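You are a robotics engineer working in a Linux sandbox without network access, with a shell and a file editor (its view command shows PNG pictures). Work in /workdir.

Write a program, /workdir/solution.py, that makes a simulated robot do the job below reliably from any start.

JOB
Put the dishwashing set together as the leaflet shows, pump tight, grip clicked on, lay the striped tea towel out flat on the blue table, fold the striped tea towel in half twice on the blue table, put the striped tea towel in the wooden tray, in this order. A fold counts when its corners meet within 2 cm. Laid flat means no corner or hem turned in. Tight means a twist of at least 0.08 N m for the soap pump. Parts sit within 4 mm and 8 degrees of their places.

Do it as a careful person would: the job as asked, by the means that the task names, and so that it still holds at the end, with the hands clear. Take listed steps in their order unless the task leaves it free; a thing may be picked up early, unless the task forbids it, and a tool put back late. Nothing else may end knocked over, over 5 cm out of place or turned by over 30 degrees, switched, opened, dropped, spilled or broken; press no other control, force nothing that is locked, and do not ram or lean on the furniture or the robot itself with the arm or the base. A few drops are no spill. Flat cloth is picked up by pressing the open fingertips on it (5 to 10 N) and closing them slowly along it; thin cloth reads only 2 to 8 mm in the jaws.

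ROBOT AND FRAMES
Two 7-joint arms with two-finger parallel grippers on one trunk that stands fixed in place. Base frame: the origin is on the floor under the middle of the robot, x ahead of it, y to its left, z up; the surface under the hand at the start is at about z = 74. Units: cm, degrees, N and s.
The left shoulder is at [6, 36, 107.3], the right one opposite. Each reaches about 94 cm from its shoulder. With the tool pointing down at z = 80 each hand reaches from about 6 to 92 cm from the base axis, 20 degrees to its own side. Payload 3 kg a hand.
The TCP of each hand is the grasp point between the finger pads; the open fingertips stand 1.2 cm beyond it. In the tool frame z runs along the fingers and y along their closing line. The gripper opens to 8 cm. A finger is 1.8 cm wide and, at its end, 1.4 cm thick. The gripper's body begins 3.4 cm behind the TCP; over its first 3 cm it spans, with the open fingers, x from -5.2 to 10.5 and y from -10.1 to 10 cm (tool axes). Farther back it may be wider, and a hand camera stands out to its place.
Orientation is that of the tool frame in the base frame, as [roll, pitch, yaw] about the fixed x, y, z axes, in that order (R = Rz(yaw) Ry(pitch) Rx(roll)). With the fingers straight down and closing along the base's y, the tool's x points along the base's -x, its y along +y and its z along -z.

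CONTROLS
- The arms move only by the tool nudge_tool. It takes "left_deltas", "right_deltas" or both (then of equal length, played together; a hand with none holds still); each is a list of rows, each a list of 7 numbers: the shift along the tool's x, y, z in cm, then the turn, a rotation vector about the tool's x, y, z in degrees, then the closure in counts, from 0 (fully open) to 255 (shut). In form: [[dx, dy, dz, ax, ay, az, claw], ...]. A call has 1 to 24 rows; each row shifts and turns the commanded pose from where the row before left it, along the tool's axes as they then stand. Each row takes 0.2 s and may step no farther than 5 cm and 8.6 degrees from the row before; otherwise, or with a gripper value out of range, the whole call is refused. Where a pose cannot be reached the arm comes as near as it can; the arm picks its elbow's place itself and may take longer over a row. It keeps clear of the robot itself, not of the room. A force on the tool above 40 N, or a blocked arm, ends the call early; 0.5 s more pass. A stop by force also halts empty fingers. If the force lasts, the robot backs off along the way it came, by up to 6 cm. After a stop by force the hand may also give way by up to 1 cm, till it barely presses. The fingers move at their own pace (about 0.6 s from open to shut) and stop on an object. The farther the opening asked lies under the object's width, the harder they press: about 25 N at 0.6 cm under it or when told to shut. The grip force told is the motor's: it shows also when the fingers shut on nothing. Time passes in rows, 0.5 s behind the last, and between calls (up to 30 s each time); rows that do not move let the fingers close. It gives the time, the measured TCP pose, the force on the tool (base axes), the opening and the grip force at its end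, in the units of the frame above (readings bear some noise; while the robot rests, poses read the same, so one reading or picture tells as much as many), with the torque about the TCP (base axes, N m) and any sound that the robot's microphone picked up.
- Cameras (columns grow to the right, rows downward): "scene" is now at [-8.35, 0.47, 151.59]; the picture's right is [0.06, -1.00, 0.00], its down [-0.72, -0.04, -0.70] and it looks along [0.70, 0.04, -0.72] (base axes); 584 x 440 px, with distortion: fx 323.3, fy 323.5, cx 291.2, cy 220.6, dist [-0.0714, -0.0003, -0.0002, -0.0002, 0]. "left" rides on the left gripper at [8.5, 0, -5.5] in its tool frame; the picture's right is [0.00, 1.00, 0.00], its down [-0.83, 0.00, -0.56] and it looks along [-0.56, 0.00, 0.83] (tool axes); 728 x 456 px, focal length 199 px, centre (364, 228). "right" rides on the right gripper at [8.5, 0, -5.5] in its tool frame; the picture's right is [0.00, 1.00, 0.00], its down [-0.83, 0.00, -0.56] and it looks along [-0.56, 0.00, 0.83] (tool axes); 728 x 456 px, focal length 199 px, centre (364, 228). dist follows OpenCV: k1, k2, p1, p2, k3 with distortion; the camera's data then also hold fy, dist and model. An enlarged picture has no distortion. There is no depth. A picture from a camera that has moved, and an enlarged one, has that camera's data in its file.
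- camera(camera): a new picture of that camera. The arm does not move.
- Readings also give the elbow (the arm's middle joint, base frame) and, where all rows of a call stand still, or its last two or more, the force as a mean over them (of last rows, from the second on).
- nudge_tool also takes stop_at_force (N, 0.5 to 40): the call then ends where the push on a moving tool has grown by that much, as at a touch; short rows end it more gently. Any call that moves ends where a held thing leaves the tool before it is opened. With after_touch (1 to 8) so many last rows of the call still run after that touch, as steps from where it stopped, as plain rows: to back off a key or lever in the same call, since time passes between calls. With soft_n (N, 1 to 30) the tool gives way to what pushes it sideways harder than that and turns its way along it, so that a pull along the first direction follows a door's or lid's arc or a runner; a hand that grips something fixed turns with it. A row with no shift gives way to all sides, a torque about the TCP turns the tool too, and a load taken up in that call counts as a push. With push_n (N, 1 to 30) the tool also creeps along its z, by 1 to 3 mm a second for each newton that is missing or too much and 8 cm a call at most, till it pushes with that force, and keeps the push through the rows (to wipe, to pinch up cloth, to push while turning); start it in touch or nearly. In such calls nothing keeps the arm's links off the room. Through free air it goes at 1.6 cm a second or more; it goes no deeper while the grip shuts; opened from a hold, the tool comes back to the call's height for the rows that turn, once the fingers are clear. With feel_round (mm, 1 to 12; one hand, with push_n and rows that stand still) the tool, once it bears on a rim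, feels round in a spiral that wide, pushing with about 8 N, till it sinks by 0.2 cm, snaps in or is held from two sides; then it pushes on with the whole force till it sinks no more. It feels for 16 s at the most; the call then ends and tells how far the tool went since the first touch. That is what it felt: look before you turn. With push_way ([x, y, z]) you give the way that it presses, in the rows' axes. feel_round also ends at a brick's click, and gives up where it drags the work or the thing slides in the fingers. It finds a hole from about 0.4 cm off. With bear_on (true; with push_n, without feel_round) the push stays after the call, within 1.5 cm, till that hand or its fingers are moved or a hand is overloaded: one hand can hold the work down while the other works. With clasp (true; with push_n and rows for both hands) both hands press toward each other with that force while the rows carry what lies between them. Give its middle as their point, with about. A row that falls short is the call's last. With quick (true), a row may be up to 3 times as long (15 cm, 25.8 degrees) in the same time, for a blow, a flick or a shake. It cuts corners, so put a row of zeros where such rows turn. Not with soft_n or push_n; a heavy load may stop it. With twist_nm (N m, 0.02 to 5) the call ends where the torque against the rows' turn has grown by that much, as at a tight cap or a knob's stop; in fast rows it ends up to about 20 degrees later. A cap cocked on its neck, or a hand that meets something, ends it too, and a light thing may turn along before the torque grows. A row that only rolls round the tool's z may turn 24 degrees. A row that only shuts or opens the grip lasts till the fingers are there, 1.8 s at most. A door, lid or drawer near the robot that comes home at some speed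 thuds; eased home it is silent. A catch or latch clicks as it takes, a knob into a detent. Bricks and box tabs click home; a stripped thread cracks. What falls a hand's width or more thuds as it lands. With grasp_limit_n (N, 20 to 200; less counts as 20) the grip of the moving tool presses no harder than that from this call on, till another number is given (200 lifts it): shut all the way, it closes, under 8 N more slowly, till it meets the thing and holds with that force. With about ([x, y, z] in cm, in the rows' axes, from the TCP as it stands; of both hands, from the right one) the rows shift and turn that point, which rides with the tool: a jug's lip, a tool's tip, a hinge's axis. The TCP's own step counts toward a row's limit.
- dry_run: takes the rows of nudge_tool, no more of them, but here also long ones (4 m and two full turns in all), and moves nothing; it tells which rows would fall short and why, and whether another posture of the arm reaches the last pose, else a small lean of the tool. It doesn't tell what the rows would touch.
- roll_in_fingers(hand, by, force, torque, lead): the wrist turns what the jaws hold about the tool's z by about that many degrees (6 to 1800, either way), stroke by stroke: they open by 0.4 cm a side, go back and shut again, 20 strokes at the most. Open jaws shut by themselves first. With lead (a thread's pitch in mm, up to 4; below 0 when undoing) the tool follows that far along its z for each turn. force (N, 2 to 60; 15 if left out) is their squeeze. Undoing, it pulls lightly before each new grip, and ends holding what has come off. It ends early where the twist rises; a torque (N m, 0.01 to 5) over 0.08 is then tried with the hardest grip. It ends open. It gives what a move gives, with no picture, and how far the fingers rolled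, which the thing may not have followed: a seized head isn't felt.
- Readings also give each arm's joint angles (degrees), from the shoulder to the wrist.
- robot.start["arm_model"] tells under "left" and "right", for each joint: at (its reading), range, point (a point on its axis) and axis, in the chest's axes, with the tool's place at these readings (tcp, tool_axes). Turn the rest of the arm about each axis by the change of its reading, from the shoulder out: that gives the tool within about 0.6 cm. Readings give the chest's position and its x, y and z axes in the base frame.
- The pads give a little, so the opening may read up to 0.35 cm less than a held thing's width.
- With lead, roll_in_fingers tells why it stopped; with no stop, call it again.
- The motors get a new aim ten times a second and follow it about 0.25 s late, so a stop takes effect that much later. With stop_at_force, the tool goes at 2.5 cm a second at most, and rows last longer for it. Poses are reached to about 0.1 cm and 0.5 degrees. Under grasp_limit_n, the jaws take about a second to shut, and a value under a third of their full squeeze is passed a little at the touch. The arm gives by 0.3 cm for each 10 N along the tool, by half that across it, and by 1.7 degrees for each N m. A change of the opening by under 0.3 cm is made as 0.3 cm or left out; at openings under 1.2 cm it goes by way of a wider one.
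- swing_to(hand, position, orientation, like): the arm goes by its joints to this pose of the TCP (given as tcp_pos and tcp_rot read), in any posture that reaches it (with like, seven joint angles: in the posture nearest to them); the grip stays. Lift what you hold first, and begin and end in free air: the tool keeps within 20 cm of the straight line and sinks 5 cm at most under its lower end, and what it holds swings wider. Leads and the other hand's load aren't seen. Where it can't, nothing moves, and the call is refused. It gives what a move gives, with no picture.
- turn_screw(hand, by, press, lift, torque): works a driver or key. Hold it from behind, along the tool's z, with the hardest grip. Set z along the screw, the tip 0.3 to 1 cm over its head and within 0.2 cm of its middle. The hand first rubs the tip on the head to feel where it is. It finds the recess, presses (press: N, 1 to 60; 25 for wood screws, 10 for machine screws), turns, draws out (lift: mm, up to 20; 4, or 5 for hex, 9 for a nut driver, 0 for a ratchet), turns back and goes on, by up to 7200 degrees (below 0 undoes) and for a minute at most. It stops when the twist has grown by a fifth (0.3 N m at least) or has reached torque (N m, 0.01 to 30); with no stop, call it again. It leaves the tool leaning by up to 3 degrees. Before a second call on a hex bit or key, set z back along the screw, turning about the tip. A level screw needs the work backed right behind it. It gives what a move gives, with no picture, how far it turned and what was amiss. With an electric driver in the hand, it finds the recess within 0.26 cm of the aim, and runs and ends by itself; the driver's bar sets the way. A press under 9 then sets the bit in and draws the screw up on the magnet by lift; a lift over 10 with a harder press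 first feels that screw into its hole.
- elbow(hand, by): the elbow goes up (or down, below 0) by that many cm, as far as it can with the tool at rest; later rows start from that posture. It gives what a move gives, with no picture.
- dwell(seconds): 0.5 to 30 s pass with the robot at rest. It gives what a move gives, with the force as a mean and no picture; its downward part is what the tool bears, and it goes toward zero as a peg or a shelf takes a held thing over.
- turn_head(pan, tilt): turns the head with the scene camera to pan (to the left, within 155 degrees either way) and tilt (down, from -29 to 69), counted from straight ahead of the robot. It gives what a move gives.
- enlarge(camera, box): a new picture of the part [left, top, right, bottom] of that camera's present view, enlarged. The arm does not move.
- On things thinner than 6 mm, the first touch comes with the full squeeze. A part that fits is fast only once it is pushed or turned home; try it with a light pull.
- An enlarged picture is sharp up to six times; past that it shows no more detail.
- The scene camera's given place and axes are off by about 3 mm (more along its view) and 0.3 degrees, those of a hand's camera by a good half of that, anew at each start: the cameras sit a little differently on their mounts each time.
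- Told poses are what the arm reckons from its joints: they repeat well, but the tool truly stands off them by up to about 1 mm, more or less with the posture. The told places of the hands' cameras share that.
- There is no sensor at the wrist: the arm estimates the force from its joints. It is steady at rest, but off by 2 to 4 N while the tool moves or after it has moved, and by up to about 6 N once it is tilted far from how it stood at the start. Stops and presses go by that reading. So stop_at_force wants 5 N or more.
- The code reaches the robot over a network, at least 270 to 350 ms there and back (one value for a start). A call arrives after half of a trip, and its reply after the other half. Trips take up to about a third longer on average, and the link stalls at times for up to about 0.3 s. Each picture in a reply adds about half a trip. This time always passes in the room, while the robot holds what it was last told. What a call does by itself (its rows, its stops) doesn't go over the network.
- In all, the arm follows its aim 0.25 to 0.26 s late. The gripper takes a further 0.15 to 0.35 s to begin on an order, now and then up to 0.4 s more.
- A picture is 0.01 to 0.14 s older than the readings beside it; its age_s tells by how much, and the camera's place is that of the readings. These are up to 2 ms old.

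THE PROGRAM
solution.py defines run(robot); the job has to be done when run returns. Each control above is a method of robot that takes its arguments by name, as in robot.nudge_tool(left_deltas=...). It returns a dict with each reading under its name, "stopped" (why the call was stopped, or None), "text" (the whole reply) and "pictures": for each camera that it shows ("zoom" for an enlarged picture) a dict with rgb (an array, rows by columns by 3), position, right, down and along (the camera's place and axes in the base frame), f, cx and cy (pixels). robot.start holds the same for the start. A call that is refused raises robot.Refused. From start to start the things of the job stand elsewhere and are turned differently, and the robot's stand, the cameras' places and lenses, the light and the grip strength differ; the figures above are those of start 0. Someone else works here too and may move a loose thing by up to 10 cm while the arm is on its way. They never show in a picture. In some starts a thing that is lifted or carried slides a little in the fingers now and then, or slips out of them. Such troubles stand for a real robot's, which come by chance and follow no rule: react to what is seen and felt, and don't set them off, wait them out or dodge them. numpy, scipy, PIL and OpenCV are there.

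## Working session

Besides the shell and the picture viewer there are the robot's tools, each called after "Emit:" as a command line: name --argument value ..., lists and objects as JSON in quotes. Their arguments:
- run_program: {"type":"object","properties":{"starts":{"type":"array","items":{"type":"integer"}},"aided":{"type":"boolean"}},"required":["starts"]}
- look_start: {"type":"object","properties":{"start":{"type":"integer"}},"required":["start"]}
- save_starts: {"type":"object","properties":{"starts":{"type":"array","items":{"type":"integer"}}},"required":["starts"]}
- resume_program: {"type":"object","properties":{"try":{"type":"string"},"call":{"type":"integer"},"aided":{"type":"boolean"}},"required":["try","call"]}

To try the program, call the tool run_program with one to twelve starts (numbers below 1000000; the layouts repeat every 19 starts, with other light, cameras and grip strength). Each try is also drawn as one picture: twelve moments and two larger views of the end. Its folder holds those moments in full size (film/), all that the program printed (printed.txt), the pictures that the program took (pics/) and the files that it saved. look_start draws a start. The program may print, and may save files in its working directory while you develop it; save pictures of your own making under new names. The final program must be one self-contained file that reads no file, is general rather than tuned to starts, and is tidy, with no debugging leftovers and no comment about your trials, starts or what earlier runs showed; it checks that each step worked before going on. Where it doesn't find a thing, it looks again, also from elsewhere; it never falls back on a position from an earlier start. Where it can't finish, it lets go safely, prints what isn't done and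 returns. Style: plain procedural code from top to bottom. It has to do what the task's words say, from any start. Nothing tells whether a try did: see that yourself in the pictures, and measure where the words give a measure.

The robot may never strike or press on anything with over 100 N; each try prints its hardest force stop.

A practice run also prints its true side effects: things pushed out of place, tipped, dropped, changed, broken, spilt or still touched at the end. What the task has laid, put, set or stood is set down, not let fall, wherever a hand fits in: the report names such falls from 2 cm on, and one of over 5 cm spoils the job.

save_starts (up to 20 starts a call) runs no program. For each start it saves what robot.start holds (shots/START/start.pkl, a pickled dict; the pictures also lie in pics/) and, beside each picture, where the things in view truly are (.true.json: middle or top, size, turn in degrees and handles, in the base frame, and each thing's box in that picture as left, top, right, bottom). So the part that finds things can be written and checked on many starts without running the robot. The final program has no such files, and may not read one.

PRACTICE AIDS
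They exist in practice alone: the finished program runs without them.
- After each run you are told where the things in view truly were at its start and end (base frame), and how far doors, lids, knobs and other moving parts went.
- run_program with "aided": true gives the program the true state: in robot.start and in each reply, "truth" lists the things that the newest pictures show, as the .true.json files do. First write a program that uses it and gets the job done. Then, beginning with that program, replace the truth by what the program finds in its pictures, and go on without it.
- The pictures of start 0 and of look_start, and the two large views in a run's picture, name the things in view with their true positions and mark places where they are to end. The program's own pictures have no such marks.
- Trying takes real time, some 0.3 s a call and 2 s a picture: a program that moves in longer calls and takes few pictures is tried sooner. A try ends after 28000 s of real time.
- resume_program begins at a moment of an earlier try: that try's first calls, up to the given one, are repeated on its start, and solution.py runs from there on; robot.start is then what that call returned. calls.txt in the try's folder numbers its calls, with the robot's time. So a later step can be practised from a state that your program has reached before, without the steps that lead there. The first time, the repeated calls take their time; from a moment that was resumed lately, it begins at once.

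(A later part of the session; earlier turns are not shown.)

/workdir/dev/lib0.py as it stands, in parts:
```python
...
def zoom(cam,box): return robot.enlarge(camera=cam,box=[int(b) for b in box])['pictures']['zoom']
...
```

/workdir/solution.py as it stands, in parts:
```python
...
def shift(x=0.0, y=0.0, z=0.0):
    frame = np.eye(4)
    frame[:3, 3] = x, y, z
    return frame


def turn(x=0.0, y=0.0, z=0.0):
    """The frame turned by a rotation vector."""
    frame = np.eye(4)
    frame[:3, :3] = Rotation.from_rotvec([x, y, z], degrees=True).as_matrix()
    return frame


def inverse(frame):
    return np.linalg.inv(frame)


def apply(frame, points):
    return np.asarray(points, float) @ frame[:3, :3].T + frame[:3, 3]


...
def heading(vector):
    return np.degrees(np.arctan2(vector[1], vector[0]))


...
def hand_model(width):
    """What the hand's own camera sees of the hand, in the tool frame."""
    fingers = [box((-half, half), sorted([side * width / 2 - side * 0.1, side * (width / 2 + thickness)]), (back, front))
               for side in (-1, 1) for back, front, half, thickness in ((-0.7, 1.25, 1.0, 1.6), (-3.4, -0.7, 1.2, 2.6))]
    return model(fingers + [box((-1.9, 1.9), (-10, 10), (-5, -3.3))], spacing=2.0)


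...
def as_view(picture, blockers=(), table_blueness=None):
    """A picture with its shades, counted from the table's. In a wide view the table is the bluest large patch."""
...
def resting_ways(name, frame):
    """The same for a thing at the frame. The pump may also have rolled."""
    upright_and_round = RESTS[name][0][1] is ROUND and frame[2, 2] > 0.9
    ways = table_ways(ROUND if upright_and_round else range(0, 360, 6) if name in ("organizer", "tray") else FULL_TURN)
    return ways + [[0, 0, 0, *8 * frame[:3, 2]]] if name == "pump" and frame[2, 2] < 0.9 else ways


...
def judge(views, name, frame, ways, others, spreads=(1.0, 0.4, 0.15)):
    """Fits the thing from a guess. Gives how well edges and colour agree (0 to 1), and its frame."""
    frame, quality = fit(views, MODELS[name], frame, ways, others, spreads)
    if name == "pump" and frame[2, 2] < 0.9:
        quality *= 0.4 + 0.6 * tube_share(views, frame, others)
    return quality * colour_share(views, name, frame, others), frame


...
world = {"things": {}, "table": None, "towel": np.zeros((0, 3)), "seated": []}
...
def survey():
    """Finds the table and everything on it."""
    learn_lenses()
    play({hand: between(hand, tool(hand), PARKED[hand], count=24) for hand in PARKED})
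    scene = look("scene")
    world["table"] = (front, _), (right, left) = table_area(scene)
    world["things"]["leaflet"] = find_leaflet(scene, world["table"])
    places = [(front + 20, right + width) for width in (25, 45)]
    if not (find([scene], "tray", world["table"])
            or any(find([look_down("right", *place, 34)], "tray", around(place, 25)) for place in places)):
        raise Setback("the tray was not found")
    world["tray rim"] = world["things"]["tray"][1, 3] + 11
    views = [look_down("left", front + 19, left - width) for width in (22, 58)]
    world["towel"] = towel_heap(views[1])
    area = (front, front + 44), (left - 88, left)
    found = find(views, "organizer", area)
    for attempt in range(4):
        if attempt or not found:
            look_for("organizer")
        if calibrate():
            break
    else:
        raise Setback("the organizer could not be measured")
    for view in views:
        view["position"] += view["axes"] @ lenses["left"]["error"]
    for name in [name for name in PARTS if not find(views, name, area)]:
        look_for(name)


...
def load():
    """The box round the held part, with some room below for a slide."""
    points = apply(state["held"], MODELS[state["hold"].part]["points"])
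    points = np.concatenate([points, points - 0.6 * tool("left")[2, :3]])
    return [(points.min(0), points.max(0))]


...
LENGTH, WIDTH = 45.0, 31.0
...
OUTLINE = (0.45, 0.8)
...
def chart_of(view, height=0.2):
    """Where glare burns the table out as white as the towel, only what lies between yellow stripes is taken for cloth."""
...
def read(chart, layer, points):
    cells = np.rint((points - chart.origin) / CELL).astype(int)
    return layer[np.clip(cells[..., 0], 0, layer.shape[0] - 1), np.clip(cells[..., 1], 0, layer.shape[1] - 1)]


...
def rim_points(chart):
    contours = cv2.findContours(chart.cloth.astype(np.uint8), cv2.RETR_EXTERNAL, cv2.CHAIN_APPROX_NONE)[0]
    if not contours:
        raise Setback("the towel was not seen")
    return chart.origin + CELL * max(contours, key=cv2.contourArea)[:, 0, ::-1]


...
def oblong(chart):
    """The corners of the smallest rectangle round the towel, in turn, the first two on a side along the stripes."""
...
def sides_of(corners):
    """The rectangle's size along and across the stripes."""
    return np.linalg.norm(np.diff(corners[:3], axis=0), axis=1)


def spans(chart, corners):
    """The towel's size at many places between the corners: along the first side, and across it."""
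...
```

View /workdir/m110.png

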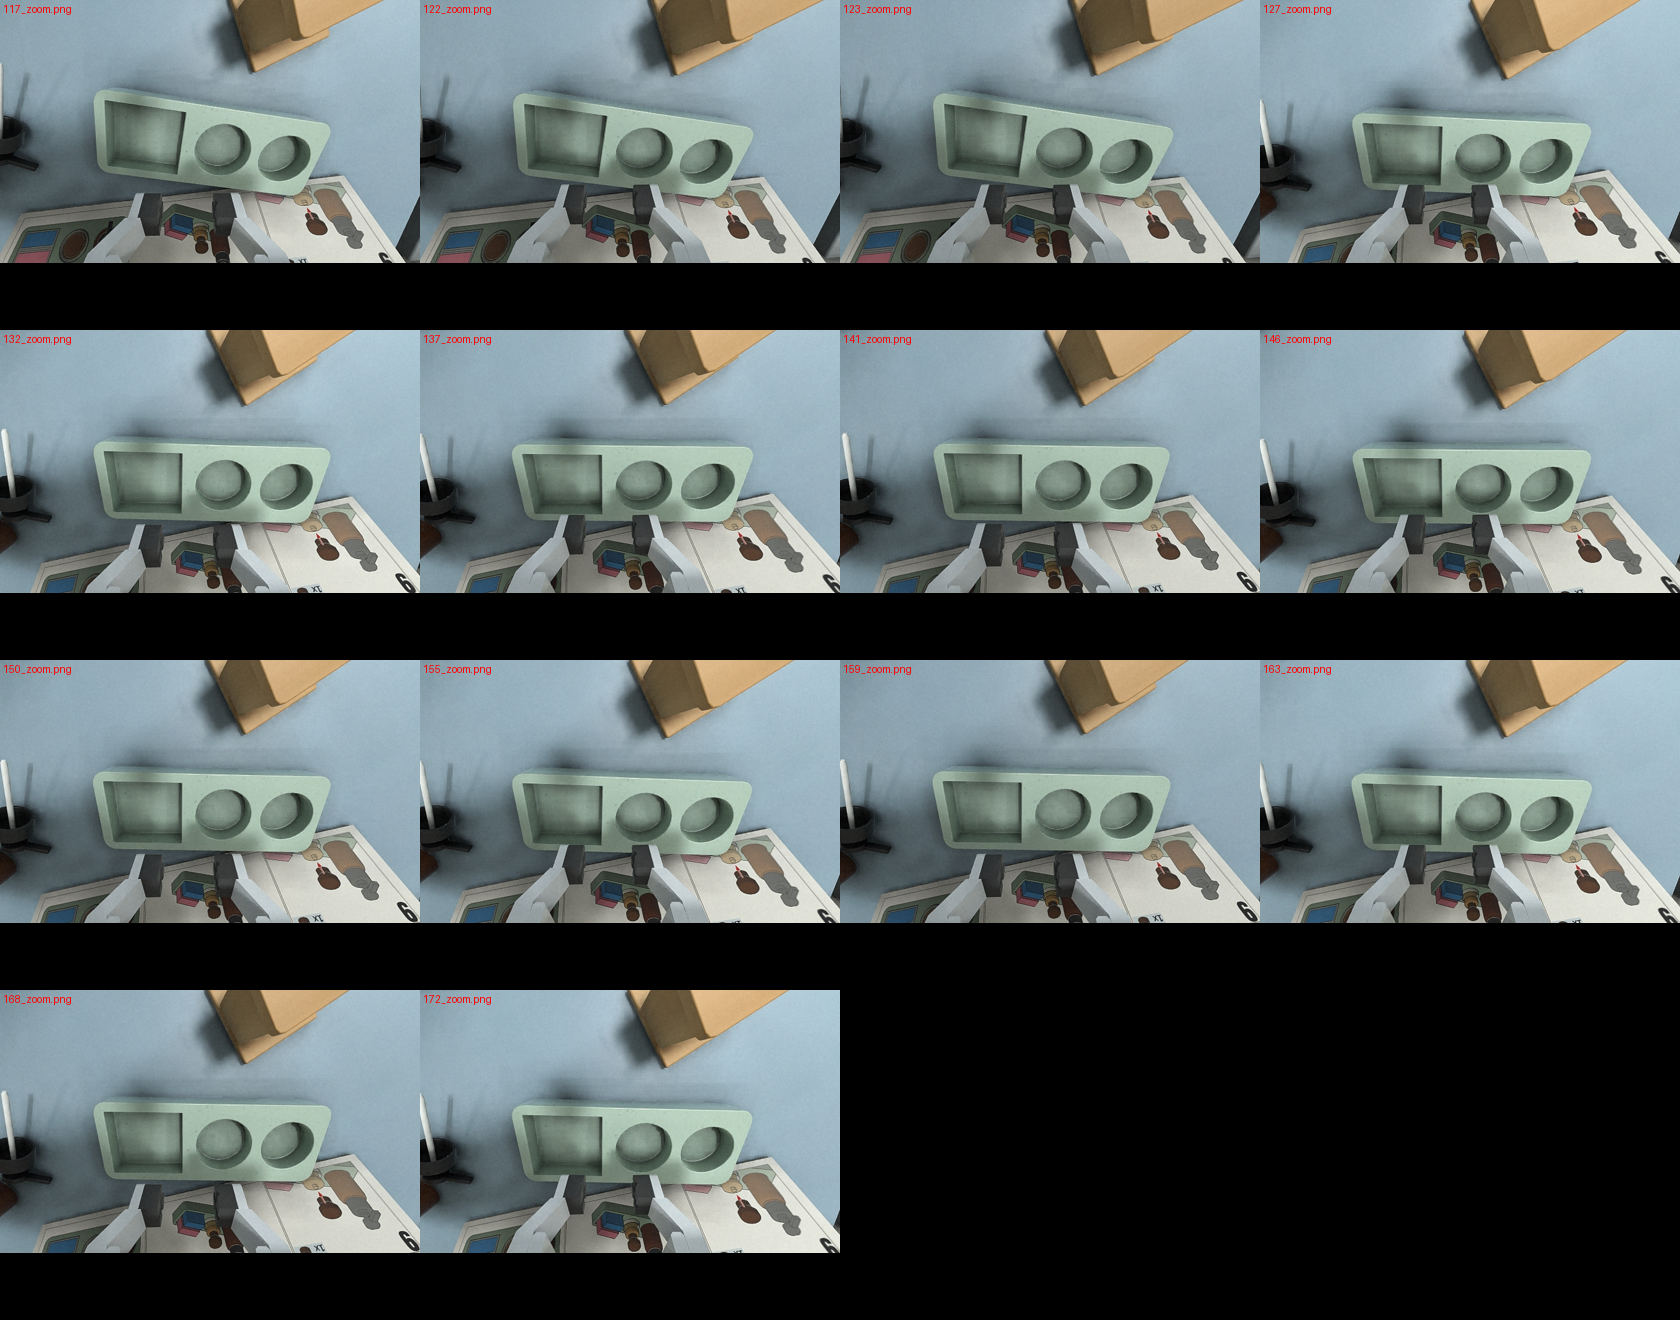

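```bash
cd /workdir; python - <<'E'
import json,glob,numpy as np
np.set_printoptions(precision=2,suppress=True)
print(open('runs/070_start110/pics/172_zoom.json').read()[:600])
import solution as S
org=S.shift(68.8,32.8,74)@S.turn(z=-107)
for n in (108,113,117,122,127,132,137,141,146,150,155,159,163,168,172):
    j=json.load(open(f'runs/070_start110/pics/{n:03d}_zoom.json'))
    print(n,np.array(j['position']),np.array(j['right']),np.array(j['along']), S.apply(S.inverse(org),np.array(j['position'])))
E
sed -n 1,140p src/d_motion.py
```

```text
{"position": [61.07, 32.79, 90.45], "right": [0.2669, 0.9637, 0.0012], "down": [0.8921, -0.2475, 0.3779], "along": [0.3644, -0.0998, -0.9259], "f": 269.9, "cx": 330.1, "cy": 241.6, "age_s": 0.024}
108 [ 64.15  14.14 107.69] [ 0.  1. -0.] [ 0.3  -0.01 -0.95] [19.2   1.01 33.69]
113 [61.72 32.02 90.5 ] [0.1 1.  0. ] [ 0.37 -0.03 -0.93] [ 2.82 -6.54 16.5 ]
117 [62.04 31.65 91.98] [ 0.15  0.99 -0.  ] [ 0.37 -0.06 -0.93] [ 3.08 -6.13 17.98]
122 [61.76 31.76 90.52] [ 0.15  0.99 -0.  ] [ 0.37 -0.06 -0.93] [ 3.05 -6.43 16.52]
127 [61.03 32.61 90.47] [ 0.25  0.97 -0.  ] [ 0.37 -0.09 -0.93] [ 2.45 -7.37 16.47]
132 [61.33 32.66 92.03] [ 0.26  0.96 -0.  ] [ 0.37 -0.1  -0.92] [ 2.32 -7.1  18.03]
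137 [61.23 32.85 90.49] [ 0.28  0.96 -0.  ] [ 0.36 -0.11 -0.93] [ 2.17 -7.25 16.49]
141 [61.18 32.89 92.09] [0.27 0.96 0.  ] [ 0.36 -0.1  -0.93] [ 2.14 -7.31 18.09]
146 [60.87 32.96 90.55] [0.28 0.96 0.  ] [ 0.36 -0.11 -0.93] [ 2.17 -7.63 16.55]
150 [61.31 32.73 92.08] [0.27 0.96 0.  ] [ 0.36 -0.1  -0.93] [ 2.26 -7.14 18.08]
155 [61.1  32.63 90.46] [0.25 0.97 0.  ] [ 0.37 -0.1  -0.93] [ 2.41 -7.31 16.46]
159 [61.35 32.78 92.03] [0.27 0.96 0.  ] [ 0.37 -0.1  -0.93] [ 2.2  -7.12 18.03]
163 [61.13 32.75 90.47] [0.26 0.97 0.  ] [ 0.37 -0.1  -0.93] [ 2.29 -7.32 16.47]
168 [61.32 32.7  92.07] [0.27 0.96 0.  ] [ 0.36 -0.1  -0.93] [ 2.28 -7.12 18.07]
172 [61.07 32.79 90.45] [0.27 0.96 0.  ] [ 0.36 -0.1  -0.93] [ 2.27 -7.39 16.45]
# ---------------------------------------------------------------- moving the arms

SHOULDERS = {"left": np.array([6.0, 36.0]), "right": np.array([6.0, -36.0])}
SHOULDER_HEIGHT = 107.3
EASY_YAW = {"left": -45.0, "right": 45.0}
state = {"robot": None, "reading": None, "claw": {"left": 0, "right": 0}, "heard": "", "hold": None, "overhang": False}


class Setback(Exception):
    """A step did not work as it should."""


def command(name, **arguments):
    try:
        reply = getattr(state["robot"], name)(**arguments)
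    except state["robot"].Refused as refusal:
        raise Setback(f"a move was refused: {refusal}") from None
    if "left_tcp_pos" in reply:
        state["reading"] = reply
        state["heard"] += "".join(line for line in reply["text"].splitlines() if line.startswith("heard"))
    return reply


def tool(hand):
    frame = shift(*state["reading"][hand + "_tcp_pos"])
    frame[:3, :3] = Rotation.from_euler("xyz", state["reading"][hand + "_tcp_rot"], degrees=True).as_matrix()
    return frame


def opening(hand):
    return state["reading"][hand + "_grip_width"]


def raised(frame, height):
    return shift(z=height) @ frame


def wrist_turn(hand, frame):
    """How far the pose's yaw lies from the middle of the wrist's range."""
    return wrap(heading(frame[:3, 1]) - 90 - heading(frame[:2, 3] - SHOULDERS[hand]) - EASY_YAW[hand])


def arm_stretch(hand, frame):
    """How far the wrist is from the shoulder at this pose. The arm manages about 21 to 71 cm."""
    x, y, z = apply(inverse(frame), [*SHOULDERS[hand], SHOULDER_HEIGHT])
    return np.hypot(np.hypot(x, y) - 8.8, z + 20.7)


def pose_numbers(hand, frame):
    """The position, yaw, tilt and side tilt of a pose, with the yaw counted within the wrist's range."""
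    yaw, tilt, side = Rotation.from_matrix((frame @ turn(y=180))[:3, :3]).as_euler("ZYX", degrees=True)
    middle = heading(frame[:2, 3] - SHOULDERS[hand]) + EASY_YAW[hand]
    return np.r_[frame[:3, 3], middle + wrap(yaw - middle), tilt, -side]


def between(hand, start, goal, step=4.5, count=None):
    """Evenly spaced poses after start, up to goal."""
    first, last = pose_numbers(hand, start), pose_numbers(hand, goal)
    change = last - first
    count = count or int(max(np.linalg.norm(change[:3]) / step, np.abs(change[3:]).sum() / 8)) + 1
    return [pointing_down(numbers[:3], *numbers[3:]) for numbers in np.linspace(first, last, count + 1)[1:]]


def through(hand, goals, step=4.5):
    """Poses from the present one through all the goals."""
    stops = [tool(hand), *goals]
    return [pose for start, goal in zip(stops, stops[1:]) for pose in between(hand, start, goal, step)]


def rows_for(hand, poses):
    steps = [inverse(start) @ goal for start, goal in zip([tool(hand), *poses], poses)]
    return [[*map(float, step[:3, 3]), *map(float, rotation_vector(step)), state["claw"][hand]] for step in steps]


def play(paths, **options):
    """Sends each hand along its poses. Gives why it stopped early, or None."""
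    for first in range(0, len(next(iter(paths.values()))), 24):
        rows = {hand + "_deltas": rows_for(hand, poses[first:first + 24]) for hand, poses in paths.items()}
        for row, *_ in rows.values():
            row[:6] = (row[:6] / np.max([1, np.linalg.norm(row[:3]) / 4.9, np.linalg.norm(row[3:6]) / 8.5])).tolist()
        stopped = command("nudge_tool", **rows, **options)["stopped"]
        if stopped:
            return stopped
    return None


def move(hand, *goals, step=4.5, **options):
    return play({hand: through(hand, goals, step)}, **options)


def claw_for(width):
    return int(round(np.clip(255 * (1 - width / 8), 0, 255)))


def set_fingers(hand, width, **options):
    state["claw"][hand] = claw_for(width)
    command("nudge_tool", **{hand + "_deltas": [[0, 0, 0, 0, 0, 0, state["claw"][hand]]]}, **options)
    return opening(hand)


def trial_shortfall(stops):
    """By how much the hands would miss their way if they went through the stops together."""
    paths = {hand: [tool(hand)] for hand in stops[0]}
    for goals in stops:
        for hand, goal in goals.items():
            paths[hand] += between(hand, paths[hand][-1], goal, count=24 // len(stops))
    reply = state["robot"].dry_run(**{hand + "_deltas": rows_for(hand, poses[1:]) for hand, poses in paths.items()})["text"]
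    note("trial", reply.replace("\n", " | ")[:300])
    return sum(map(float, re.findall(r"short by ([\d.]+) cm", reply)))
```

```bash
cd /workdir; cat dev/aid.py | head -40; cat mk.sh; grep -n "WAY_INTO_TRAY\|IN_TRAY\|ONCE_FOLDED\|TWICE_FOLDED" src/k_fold.py | head; grep -n -A14 "^def over_tray\|^def lies_folded" src/*.py | cut -d- -f3- 
```

```text
NAMES={'stoneware organizer':'organizer','drain insert':'insert','amber soap bottle':'bottle','brush cup':'cup','dish soap cake':'cake','pot brush head':'brush head','pot brush grip':'brush grip','pump stand':'stand'}
def tr(name): return [t for t in state['reading']['truth'] if t['name']==name]
def brief(t): return (t['centre'],t['yaw'],t['tilt'])
def show(tag,h='left'):
    r=state['reading']; n=pose_numbers(h,tool(h))
    print(tag,'t',r['t'],np.round(n,2).tolist(),'F',r[h+'_contact_force'],'T',r[h+'_ft_torque'],'w',r[h+'_grip_width'],r[h+'_gripper_force'],r['stopped'] or '',[l for l in r['text'].split('\n') if 'sound' in l or 'heard' in l or 'felt' in l] or '')
def joints(h='left'): return state['reading'][h+'_joint angles']
def zoom_box(c,P,rad,W,H):
    u,v=project(c,P); z=(np.array(P)-c['position'])@c['along']
    hh=min(max(c['f']*rad/z,H/12),H/2); hw=hh*W/H
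    u=np.clip(u,hw,W-hw); v=np.clip(v,hh,H-hh)
    return [int(b) for b in (u-hw,v-hh,u+hw,v+hh)]
def zoom_hand(h,P,rad):
    T=tool(h); R=T[:3,:3]
    c=dict(position=apply(T,[8.5,0,-5.5]),right=R@[0,1,0],down=R@[-.827,0,-.562],along=R@[-.562,0,.827],f=198.9,cx=364,cy=228)
    return state['robot'].enlarge(camera=h,box=zoom_box(c,P,rad,728,456))['pictures']['zoom']
def zoom_scene(P,rad):
    c={k:np.array(v) for k,v in state['scene'].items() if k in('position','right','down','along','f','cx','cy')}
    return state['robot'].enlarge(camera='scene',box=zoom_box(c,P,rad,584,440))['pictures']['zoom']
def aided_world():
    W=world['things']; W.clear(); pads=[]
    for t in state['reading']['truth']:
        if t['name'] in NAMES: W[NAMES[t['name']]]=shift(*t['centre'][:2],t['foot_top_z'][0])@turn(z=t['yaw'])
        if t['name']=='scouring pad': pads.append(shift(*t['centre'][:2],t['foot_top_z'][0])@turn(z=t['yaw']))
        if t['name']=='leaflet':
            F=shift(*t['centre'][:2],74)@turn(z=t['yaw'])
            world['fixed']=apply(F,[[a,-9.65+s*.4,s] for a in np.arange(-21,21.1,1.) for s in np.arange(0,26.6,1.)])
        if t['name']=='striped tea towel':
            c=np.array(t['corners'])[:,:2]; m=c.mean(0)
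            world['towel']=np.array([[*(m+(a+(b-a)*s-m)*k),74+h] for a,b in zip(c,np.roll(c,1,0)) for s in np.linspace(0,1,12) for k,h in ((1,1),(1,3),(.7,5),(.3,7))])
    if len(pads)==2: W['pink pad'],W['blue pad']=pads
    for t in tr('soap pump'): state['pump']=t
def begin(robot):
    state['robot']=robot; state['reading']=robot.start
    if 'scene' in robot.start.get('pictures',{}): state['scene']=robot.start['pictures']['scene']
    for h in ('left','right'):
        state['claw'][h]=claw_for(opening(h)) if robot.start[h+'_gripper_force']<5 else 255
TRUE={v:k for k,v in NAMES.items()}; TRUE.update({'pink pad':'scouring pad','blue pad':'scouring pad','pump':'soap pump','tray':'wooden tray'})
VERB={'find':0,'recheck':0,'plan':0,'grip':0,'above':0}
def truth_of(name,frame):
#!/bin/bash
# usage: ./mk.sh abcde [extra files]
cd /workdir; p=$1; shift
cat $(ls src/[$p]_*.py) "$@" > solution.py && python -m py_compile solution.py && wc -l solution.py
9:ONCE_FOLDED, TWICE_FOLDED, IN_TRAY = (1.1, 0.7, 0.9), (1.6, 1.0, 0.6), (4.0, 1.1, 1.1)
13:WAY_INTO_TRAY = [(34, 12, 2.5, -55), (31, 3, 3.5, -80), (26, -13, 4, -103), (20, -17.5, 3.5, -120), (11.3, -18, 2, -143)]
183:    for depth, width, height, pointing in WAY_INTO_TRAY:
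205:            if tried >= 2 and lies_folded(chart, WIDTH / 2, np.add(IN_TRAY if tried == 3 else TWICE_FOLDED, slack)):
212:            elif tried >= 1 and lies_folded(chart, WIDTH, ONCE_FOLDED):
src/i_cloth.py:160:def lies_folded(chart, width, play):
    """Whether the towel is half as long as when flat and that wide. Layers that lie uneven make it longer or wider.

    The play is by how much it may be too small, too long and too wide.
    """
    corners = oblong(chart)
    size = np.array([LENGTH / 2, width]) + OUTLINE
    note("folded", fmt(sides_of(corners), 1), *[fmt(sizes, 1) for sizes in spans(chart, corners)])
    misfits = np.sort(spans(chart, corners))[:, 1:-1] - size[:, None]
    return (np.r_[-misfits.min(), np.maximum(misfits.max(1), sides_of(corners) - size - 0.8)] < play).all()

src/j_spread.py:21:def over_tray(points, margin=0.0):
    """Which of the places lie within the tray's rim."""
    tray = world["things"]["tray"]
    return (np.abs((points - tray[:2, 3]) @ tray[:2, :2]) < np.add([14, 10.5], margin)).all(1)


def out_of_range(hand, pose):
    """By how much the pose is too near or too far for the arm."""
    return max(23 - arm_stretch(hand, pose), arm_stretch(hand, pose) - 68, 0)


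def leaning(hand, pose):
    """The pose, leaning from or to the shoulder as little as the arm needs to get there, and as the table allows."""
    axis = np.cross([*unit(pose[:2, 3] - SHOULDERS[hand]), 0], [0, 0, 1])
    poses = [shift(*pose[:3, 3]) @ turn(*lean * axis) @ shift(*-pose[:3, 3]) @ pose for lean in sorted(range(-30, 72, 2), key=abs)]
```

View /workdir/runs/070_start106/film.png

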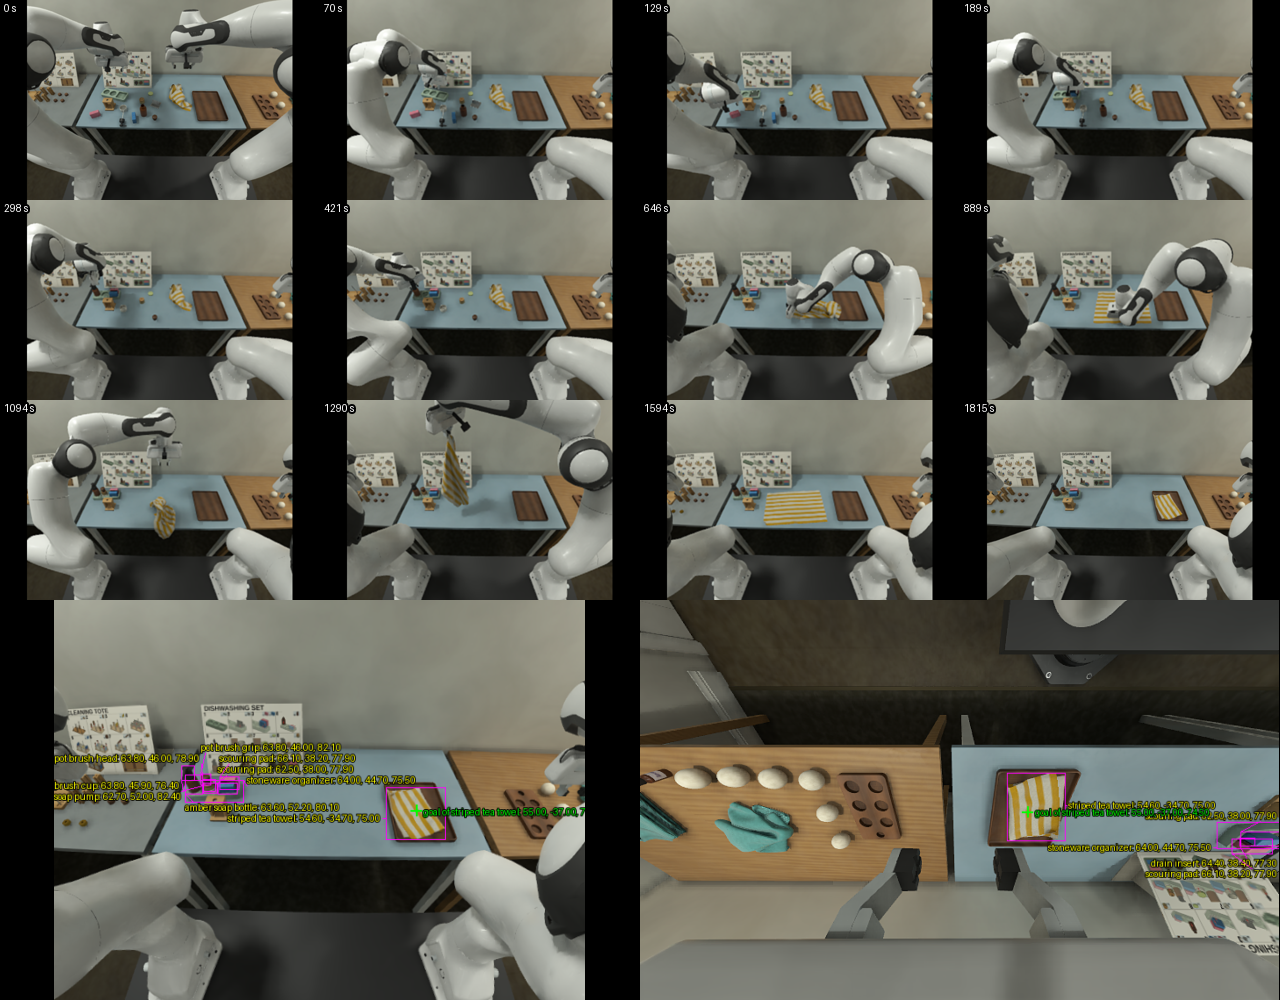

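```bash
cd /workdir; grep -n -A22 "^def look(\|^def judge\|^def resting_ways\|^def table_ways\|^def see_towel\|^def rim_points\|^def learn_lenses" solution.py | cut -d- -f2- | cut -c1-170 | head -170; grep -n "^FOUND\|CONFIRMED =" solution.py; for s in 101 102 103 104 106 109; do ls runs/070_start$s/pics | grep png | tail -3 | tr '\n' ' '; echo; done
```

```text
401:def table_ways(yaws):
    """The ways in which a thing's place on the table may differ from a guess."""
    slides = [[0.6, 0, 0, 0, 0, 0], [0, 0.6, 0, 0, 0, 0]]
    return slides if yaws is ROUND else slides + [[0, 0, 0, 0, 0, 0.4 * yaws.step]]


407:def resting_ways(name, frame):
    """The same for a thing at the frame. The pump may also have rolled."""
    upright_and_round = RESTS[name][0][1] is ROUND and frame[2, 2] > 0.9
    ways = table_ways(ROUND if upright_and_round else range(0, 360, 6) if name in ("organizer", "tray") else FULL_TURN)
    return ways + [[0, 0, 0, *8 * frame[:3, 2]]] if name == "pump" and frame[2, 2] < 0.9 else ways


def likely_places(views, name, rest, yaws, area, others):
    """The few places in the area where the thing's colour shows best."""
    size = np.ptp(MODELS[name]["points"], axis=0).max()
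    grid = floor_grid(*area, np.clip(size / 10, 0.7, 1.5)).reshape(-1, 3) * [1, 1, 0]
    points = coloured_points(name, 30 + int(2 * size))
    maps = []
    for view in views:
        chances = np.minimum(likeness(view, name), np.where(silhouette(view, others + view["blockers"]), 0.3, 1))
        window = int(3 * size * view["f"] / (view["position"][2] - TABLE))
        maps.append((chances * (1 - ndimage.uniform_filter(chances, window))).astype(np.float32))
    frames = [turn(z=yaw) @ on_table(name, rest) for yaw in yaws]
    scores = np.zeros((len(frames), len(grid)))
    for scored, frame in zip(scores, frames):
        shown = np.zeros(len(grid))
        for view, chances in zip(views, maps):
            pixels = project(view, grid[:, None] + apply(frame, points))
-
442:def judge(views, name, frame, ways, others, spreads=(1.0, 0.4, 0.15)):
    """Fits the thing from a guess. Gives how well edges and colour agree (0 to 1), and its frame."""
    frame, quality = fit(views, MODELS[name], frame, ways, others, spreads)
    if name == "pump" and frame[2, 2] < 0.9:
        quality *= 0.4 + 0.6 * tube_share(views, frame, others)
    return quality * colour_share(views, name, frame, others), frame


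def overlaps(name, frame, others):
    """Whether the thing would reach into one of the other bodies."""
    points = apply(frame, MODELS[name]["points"])
    return any((distance(shape["solids"], apply(inverse(place), points)) < -0.25).mean() > 0.02 for shape, place in others)


def search(views, name, rests, area, others):
    """The best match for the thing in the area, ((x from, to), (y from, to)), as judge gives it."""
    matches = [(*judge(views, name, place, table_ways(yaws), others, (1.6, 0.7)), yaws)
               for rest, yaws in rests for place in likely_places(views, name, rest, yaws, area, others)]
    matches = [match for match in matches if not overlaps(name, match[1], others)]
    if not matches:
        return 0.0, None
    _, frame, yaws = max(matches, key=lambda match: match[0])
    best = judge(views, name, frame, table_ways(yaws), others)
-
705:def learn_lenses():
    """Notes each camera's lens, and how it sits on its carrier."""
    for camera, picture in state["reading"]["pictures"].items():
        frame = shift(*picture["position"])
        frame[:3, :3] = np.transpose([picture["right"], picture["down"], picture["along"]])
        lenses[camera] = dict(mount=frame if camera == "scene" else inverse(tool(camera)) @ frame, error=np.zeros(3),
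                              f=picture["f"], cx=picture["cx"], cy=picture["cy"], size=picture["rgb"].shape[1::-1])


714:def look(camera, centre=None, radius=None):
    """An enlarged view of a ball round the centre; without one, of all that the camera sees."""
    lens = lenses[camera]
    carrier = np.eye(4) if camera == "scene" else tool(camera)
    size = np.array(lens["size"])
    room = size if camera == "scene" else size * [1, HAND_SHOWS_FROM_ROW / size[1]]
    middle, half = room / 2, size / 2 * room[1] / size[1]
    if centre is not None:
        x, y, depth = apply(inverse(carrier @ lens["mount"]), centre)
        depth = max(depth, 2.0)
        half = size / size[1] * np.clip(lens["f"] * radius * np.linalg.norm([x, y, depth]) / depth ** 2, size[1] / 12, half[1])
        middle = np.clip([lens["cx"] + lens["f"] * x / depth, lens["cy"] + lens["f"] * y / depth], half, room - half)
    picture = state["robot"].enlarge(camera=camera, box=[int(edge) for edge in np.r_[middle - half, middle + half]])
    blockers = [] if camera == "scene" else [(hand_model(opening(camera)), carrier)]
    view = as_view(picture["pictures"]["zoom"], blockers, lens.get("table_blueness"))
    lens.setdefault("table_blueness", view["table_blueness"])
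    view.update(axes=carrier[:3, :3], position=view["position"] + carrier[:3, :3] @ lens["error"])
    return view


def middle_of(name, frame=None):
    points = MODELS[name]["points"]
    return apply(world["things"][name] if frame is None else frame, (points.min(0) + points.max(0)) / 2)
-
1453:def rim_points(chart):
    contours = cv2.findContours(chart.cloth.astype(np.uint8), cv2.RETR_EXTERNAL, cv2.CHAIN_APPROX_NONE)[0]
    if not contours:
        raise Setback("the towel was not seen")
    return chart.origin + CELL * max(contours, key=cv2.contourArea)[:, 0, ::-1]


def patch(firsts, seconds):
    return np.stack(np.meshgrid(firsts, seconds), -1).reshape(-1, 2)


def as_corner(chart, place):
    """The corner that best matches the chart about this place."""
    places = place + patch(*[np.arange(-0.8, 0.9, 0.2)] * 2)
    axes = np.array([turn(z=angle)[:2, :2].T * [[1], [side]] for angle in range(0, 360, 5) for side in (1, -1)])
    along, off = np.arange(0.4, 4.2, 0.6), [-0.45, -1.0]
    inner = patch(along[::2], np.arange(0.35, 5.3, 0.45))

    def shown(layer, points):
        return read(chart, layer, places[:, None, None] + points @ axes)

    shape = (shown(chart.cloth, np.r_[patch(along, [0.35]), patch([0.35], along)]).mean(-1)
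             * (1 - shown(chart.cloth, patch(along, off)).mean(-1)) * (1 - shown(chart.cloth, patch(off, along)).mean(-1)))
-
1773:def see_towel(hand="left", width=24, height=0.2):
    """Looks down on the towel with that hand, at that width. If it is not there, the free hands look elsewhere."""
    places = [(hand, 18, width), ("right", 20, -11), ("left", 18, 24), ("left", 18, 55), ("right", 38, 10)]
    for hand, depth, width in dict.fromkeys(place for place in places if place[0] not in holding):
        if OTHER[hand] not in holding:
            stand_back(OTHER[hand])
        x, y, _ = spot(depth, width)
        travel(hand, overhead(hand, x, y, 34))
        view = look(hand, [x, y, TABLE], 25)
        view["blockers"] += [(dict(solids=[box(*zip(*corners)) for corners in HAND_BOXES + finger_boxes(0, 1)]), tool(OTHER[hand]))]
        chart = chart_of(view, height)
        if share_open(chart) > 0.06:
            state["overhang"] = chart.cloth[:4].any() and share_open(chart) < 0.85
            return chart
    raise Setback("the towel was not seen")


# ---------------------------------------------------------------- laying the towel out

LEFT = LENGTH + 2.5
HANGING, DIAGONAL_SPAN = 25.5, 47.3

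# The tips that the fingers have failed to pinch since their last hold.
700:FOUND, CONFIRMED = 0.3, 0.21
923_zoom.png 943_zoom.png 945_zoom.png 
971_zoom.png 978_zoom.png 993_zoom.png 
958_zoom.png 979_zoom.png 981_zoom.png 
937_zoom.png 970_zoom.png 998_zoom.png 
794_zoom.png 815_zoom.png 817_zoom.png 
607_zoom.png 629_zoom.png 631_zoom.png 
```

```bash
cd /workdir; cat > t110.py <<'E'
import json,glob,numpy as np
from PIL import Image
np.set_printoptions(precision=2,suppress=True)
import solution as S
from solution import shift,turn,world,judge,resting_ways,heading
def pic(f):
    j=json.load(open(f[:-4]+'.json')); j['rgb']=np.array(Image.open(f).convert('RGB')); return j
def view(f,blue=None,w=3):
    p=pic(f); cam=shift(*p['position']); cam[:3,:3]=np.transpose([p['right'],p['down'],p['along']])
    return p,cam
D='runs/070_start110/pics/'
fs=sorted(glob.glob(D+'*zoom.png'))
blue=S.as_view(pic(fs[1]),[],None)['table_blueness']
mount=shift(8.5,0,-5.5); mount[:3,:3]=np.transpose([[0,1,0],[-.827,0,-.562],[-.562,0,.827]])
def mk(n):
    p,cam=view(D+f'{n:03d}_zoom.png')
    T=cam@S.inverse(mount)
    return S.as_view(p,[(S.hand_model(3.0),T)],blue)
true=shift(68.8,32.8,74)@turn(z=-107); old=shift(67.5,33.5,74)@turn(z=-96)
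def show(tag,m): print(tag,round(m[0],2),m[1][:2,3],round(heading(m[1][:2,0]),1))
for n in (113,117,122,168,172):
    v=mk(n)
    for tag,g in (('true',true),('old',old),('off',true@shift(y=-1.6))):
        for sp in ((1.0,0.5,0.2,0.1),(2.0,1.0,0.5,0.2,0.1)):
            show(f'{n} {tag} {sp[0]}',judge([v],'organizer',g,resting_ways('organizer',g),[],sp))
E
timeout 100 python t110.py; cat > t106.py <<'E'
import json,glob,numpy as np
from PIL import Image
np.set_printoptions(precision=2,suppress=True)
import solution as S
from solution import *
def pic(f):
    j=json.load(open(f[:-4]+'.json')); j['rgb']=np.array(Image.open(f).convert('RGB')); return j
T={101:(55,-42,-5),102:(50,-32,5),103:(45.1,-37.2,0),104:(60,-62.2,-25),106:(55,-37,0),109:(45,-32,5)}
im=Image.new('RGB',(1800,900))
for i,(s,(x,y,ty)) in enumerate(T.items()):
    fs=sorted(glob.glob(f'runs/070_start{s}/pics/*zoom.png'),key=lambda f:int(f.split('/')[-1].split('_')[0]))
    world['table']=(x-20,x+40),(ty-55,ty+55); world['things']['tray']=shift(x,y,74)@turn(z=-90); world['tray rim']=y+11
    p=pic(fs[-1]); v=as_view(p,[],None)
    q=Image.fromarray(p['rgb']); q.thumbnail((600,450)); im.paste(q,(i%3*600,i//3*450))
    try:
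        chart=chart_of(v,1.4); r=rim_points(chart)-[x,y]; c=oblong(chart)
        size=np.array([LENGTH/2,WIDTH/2])+OUTLINE; mis=np.sort(spans(chart,c))[:,1:-1]-size[:,None]
        print(s,fs[-1],r.min(0),r.max(0),np.r_[-mis.min(),np.maximum(mis.max(1),sides_of(c)-size-0.8)])
    except Exception as e: print(s,fs[-1],repr(e))
im.save('m106.png')
E
timeout 100 python t106.py
```

```text
113 true 1.0 0.61 [68.97 32.68] -106.8
113 true 2.0 0.61 [68.97 32.67] -106.8
113 old 1.0 0.2 [67.25 32.99] -95.8
113 old 2.0 0.16 [65.86 33.14] -87.0
113 off 1.0 0.2 [67.2  33.22] -106.7
113 off 2.0 0.46 [68.7  31.82] -106.9
117 true 1.0 0.66 [68.97 32.65] -106.8
117 true 2.0 0.63 [68.96 32.64] -106.9
117 old 1.0 0.22 [67.32 32.76] -95.9
117 old 2.0 0.65 [68.98 32.65] -106.8
117 off 1.0 0.19 [67.1  33.24] -107.1
117 off 2.0 0.48 [68.73 31.8 ] -106.9
122 true 1.0 0.63 [68.98 32.64] -106.8
122 true 2.0 0.64 [69.   32.66] -106.8
122 old 1.0 0.2 [67.46 33.54] -96.7
122 old 2.0 0.63 [68.97 32.64] -106.9
122 off 1.0 0.2 [67.01 33.25] -104.9
122 off 2.0 0.48 [68.73 31.79] -106.9
168 true 1.0 0.62 [68.96 32.62] -106.8
168 true 2.0 0.61 [68.96 32.64] -106.8
168 old 1.0 0.2 [67.45 33.04] -102.7
168 old 2.0 0.62 [68.95 32.62] -106.9
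168 off 1.0 0.2 [67.08 33.24] -105.6
168 off 2.0 0.61 [68.94 32.64] -106.8
172 true 1.0 0.63 [68.97 32.64] -106.8
172 true 2.0 0.63 [68.96 32.64] -106.7
172 old 1.0 0.21 [67.23 33.19] -95.6
172 old 2.0 0.2 [66.38 32.93] -90.2
172 off 1.0 0.21 [67.1  33.21] -106.2
172 off 2.0 0.45 [68.68 31.79] -106.9
101 runs/070_start101/pics/945_zoom.png [-10.6  -8.4] [12.  8.] [ 1.75 -0.95  0.3 ]
102 runs/070_start102/pics/1311_zoom.png [-12.2  -8.6] [11.  8.] [ 1.3   0.05 -0.3 ]
103 runs/070_start103/pics/981_zoom.png [-10.6  -9. ] [13.4  9. ] [ 1.6  -0.35 -0.5 ]
104 runs/070_start104/pics/1152_zoom.png [-11.6  -8.4] [11.8  8. ] [ 1.9  -0.32 -0.1 ]
106 runs/070_start106/pics/817_zoom.png [-13.4  -8. ] [11.8 11.4] [0.8  1.48 0.15]
109 runs/070_start109/pics/631_zoom.png [-12.   -8.4] [12.2 10.2] [ 1.5  -0.15  0.5 ]
```

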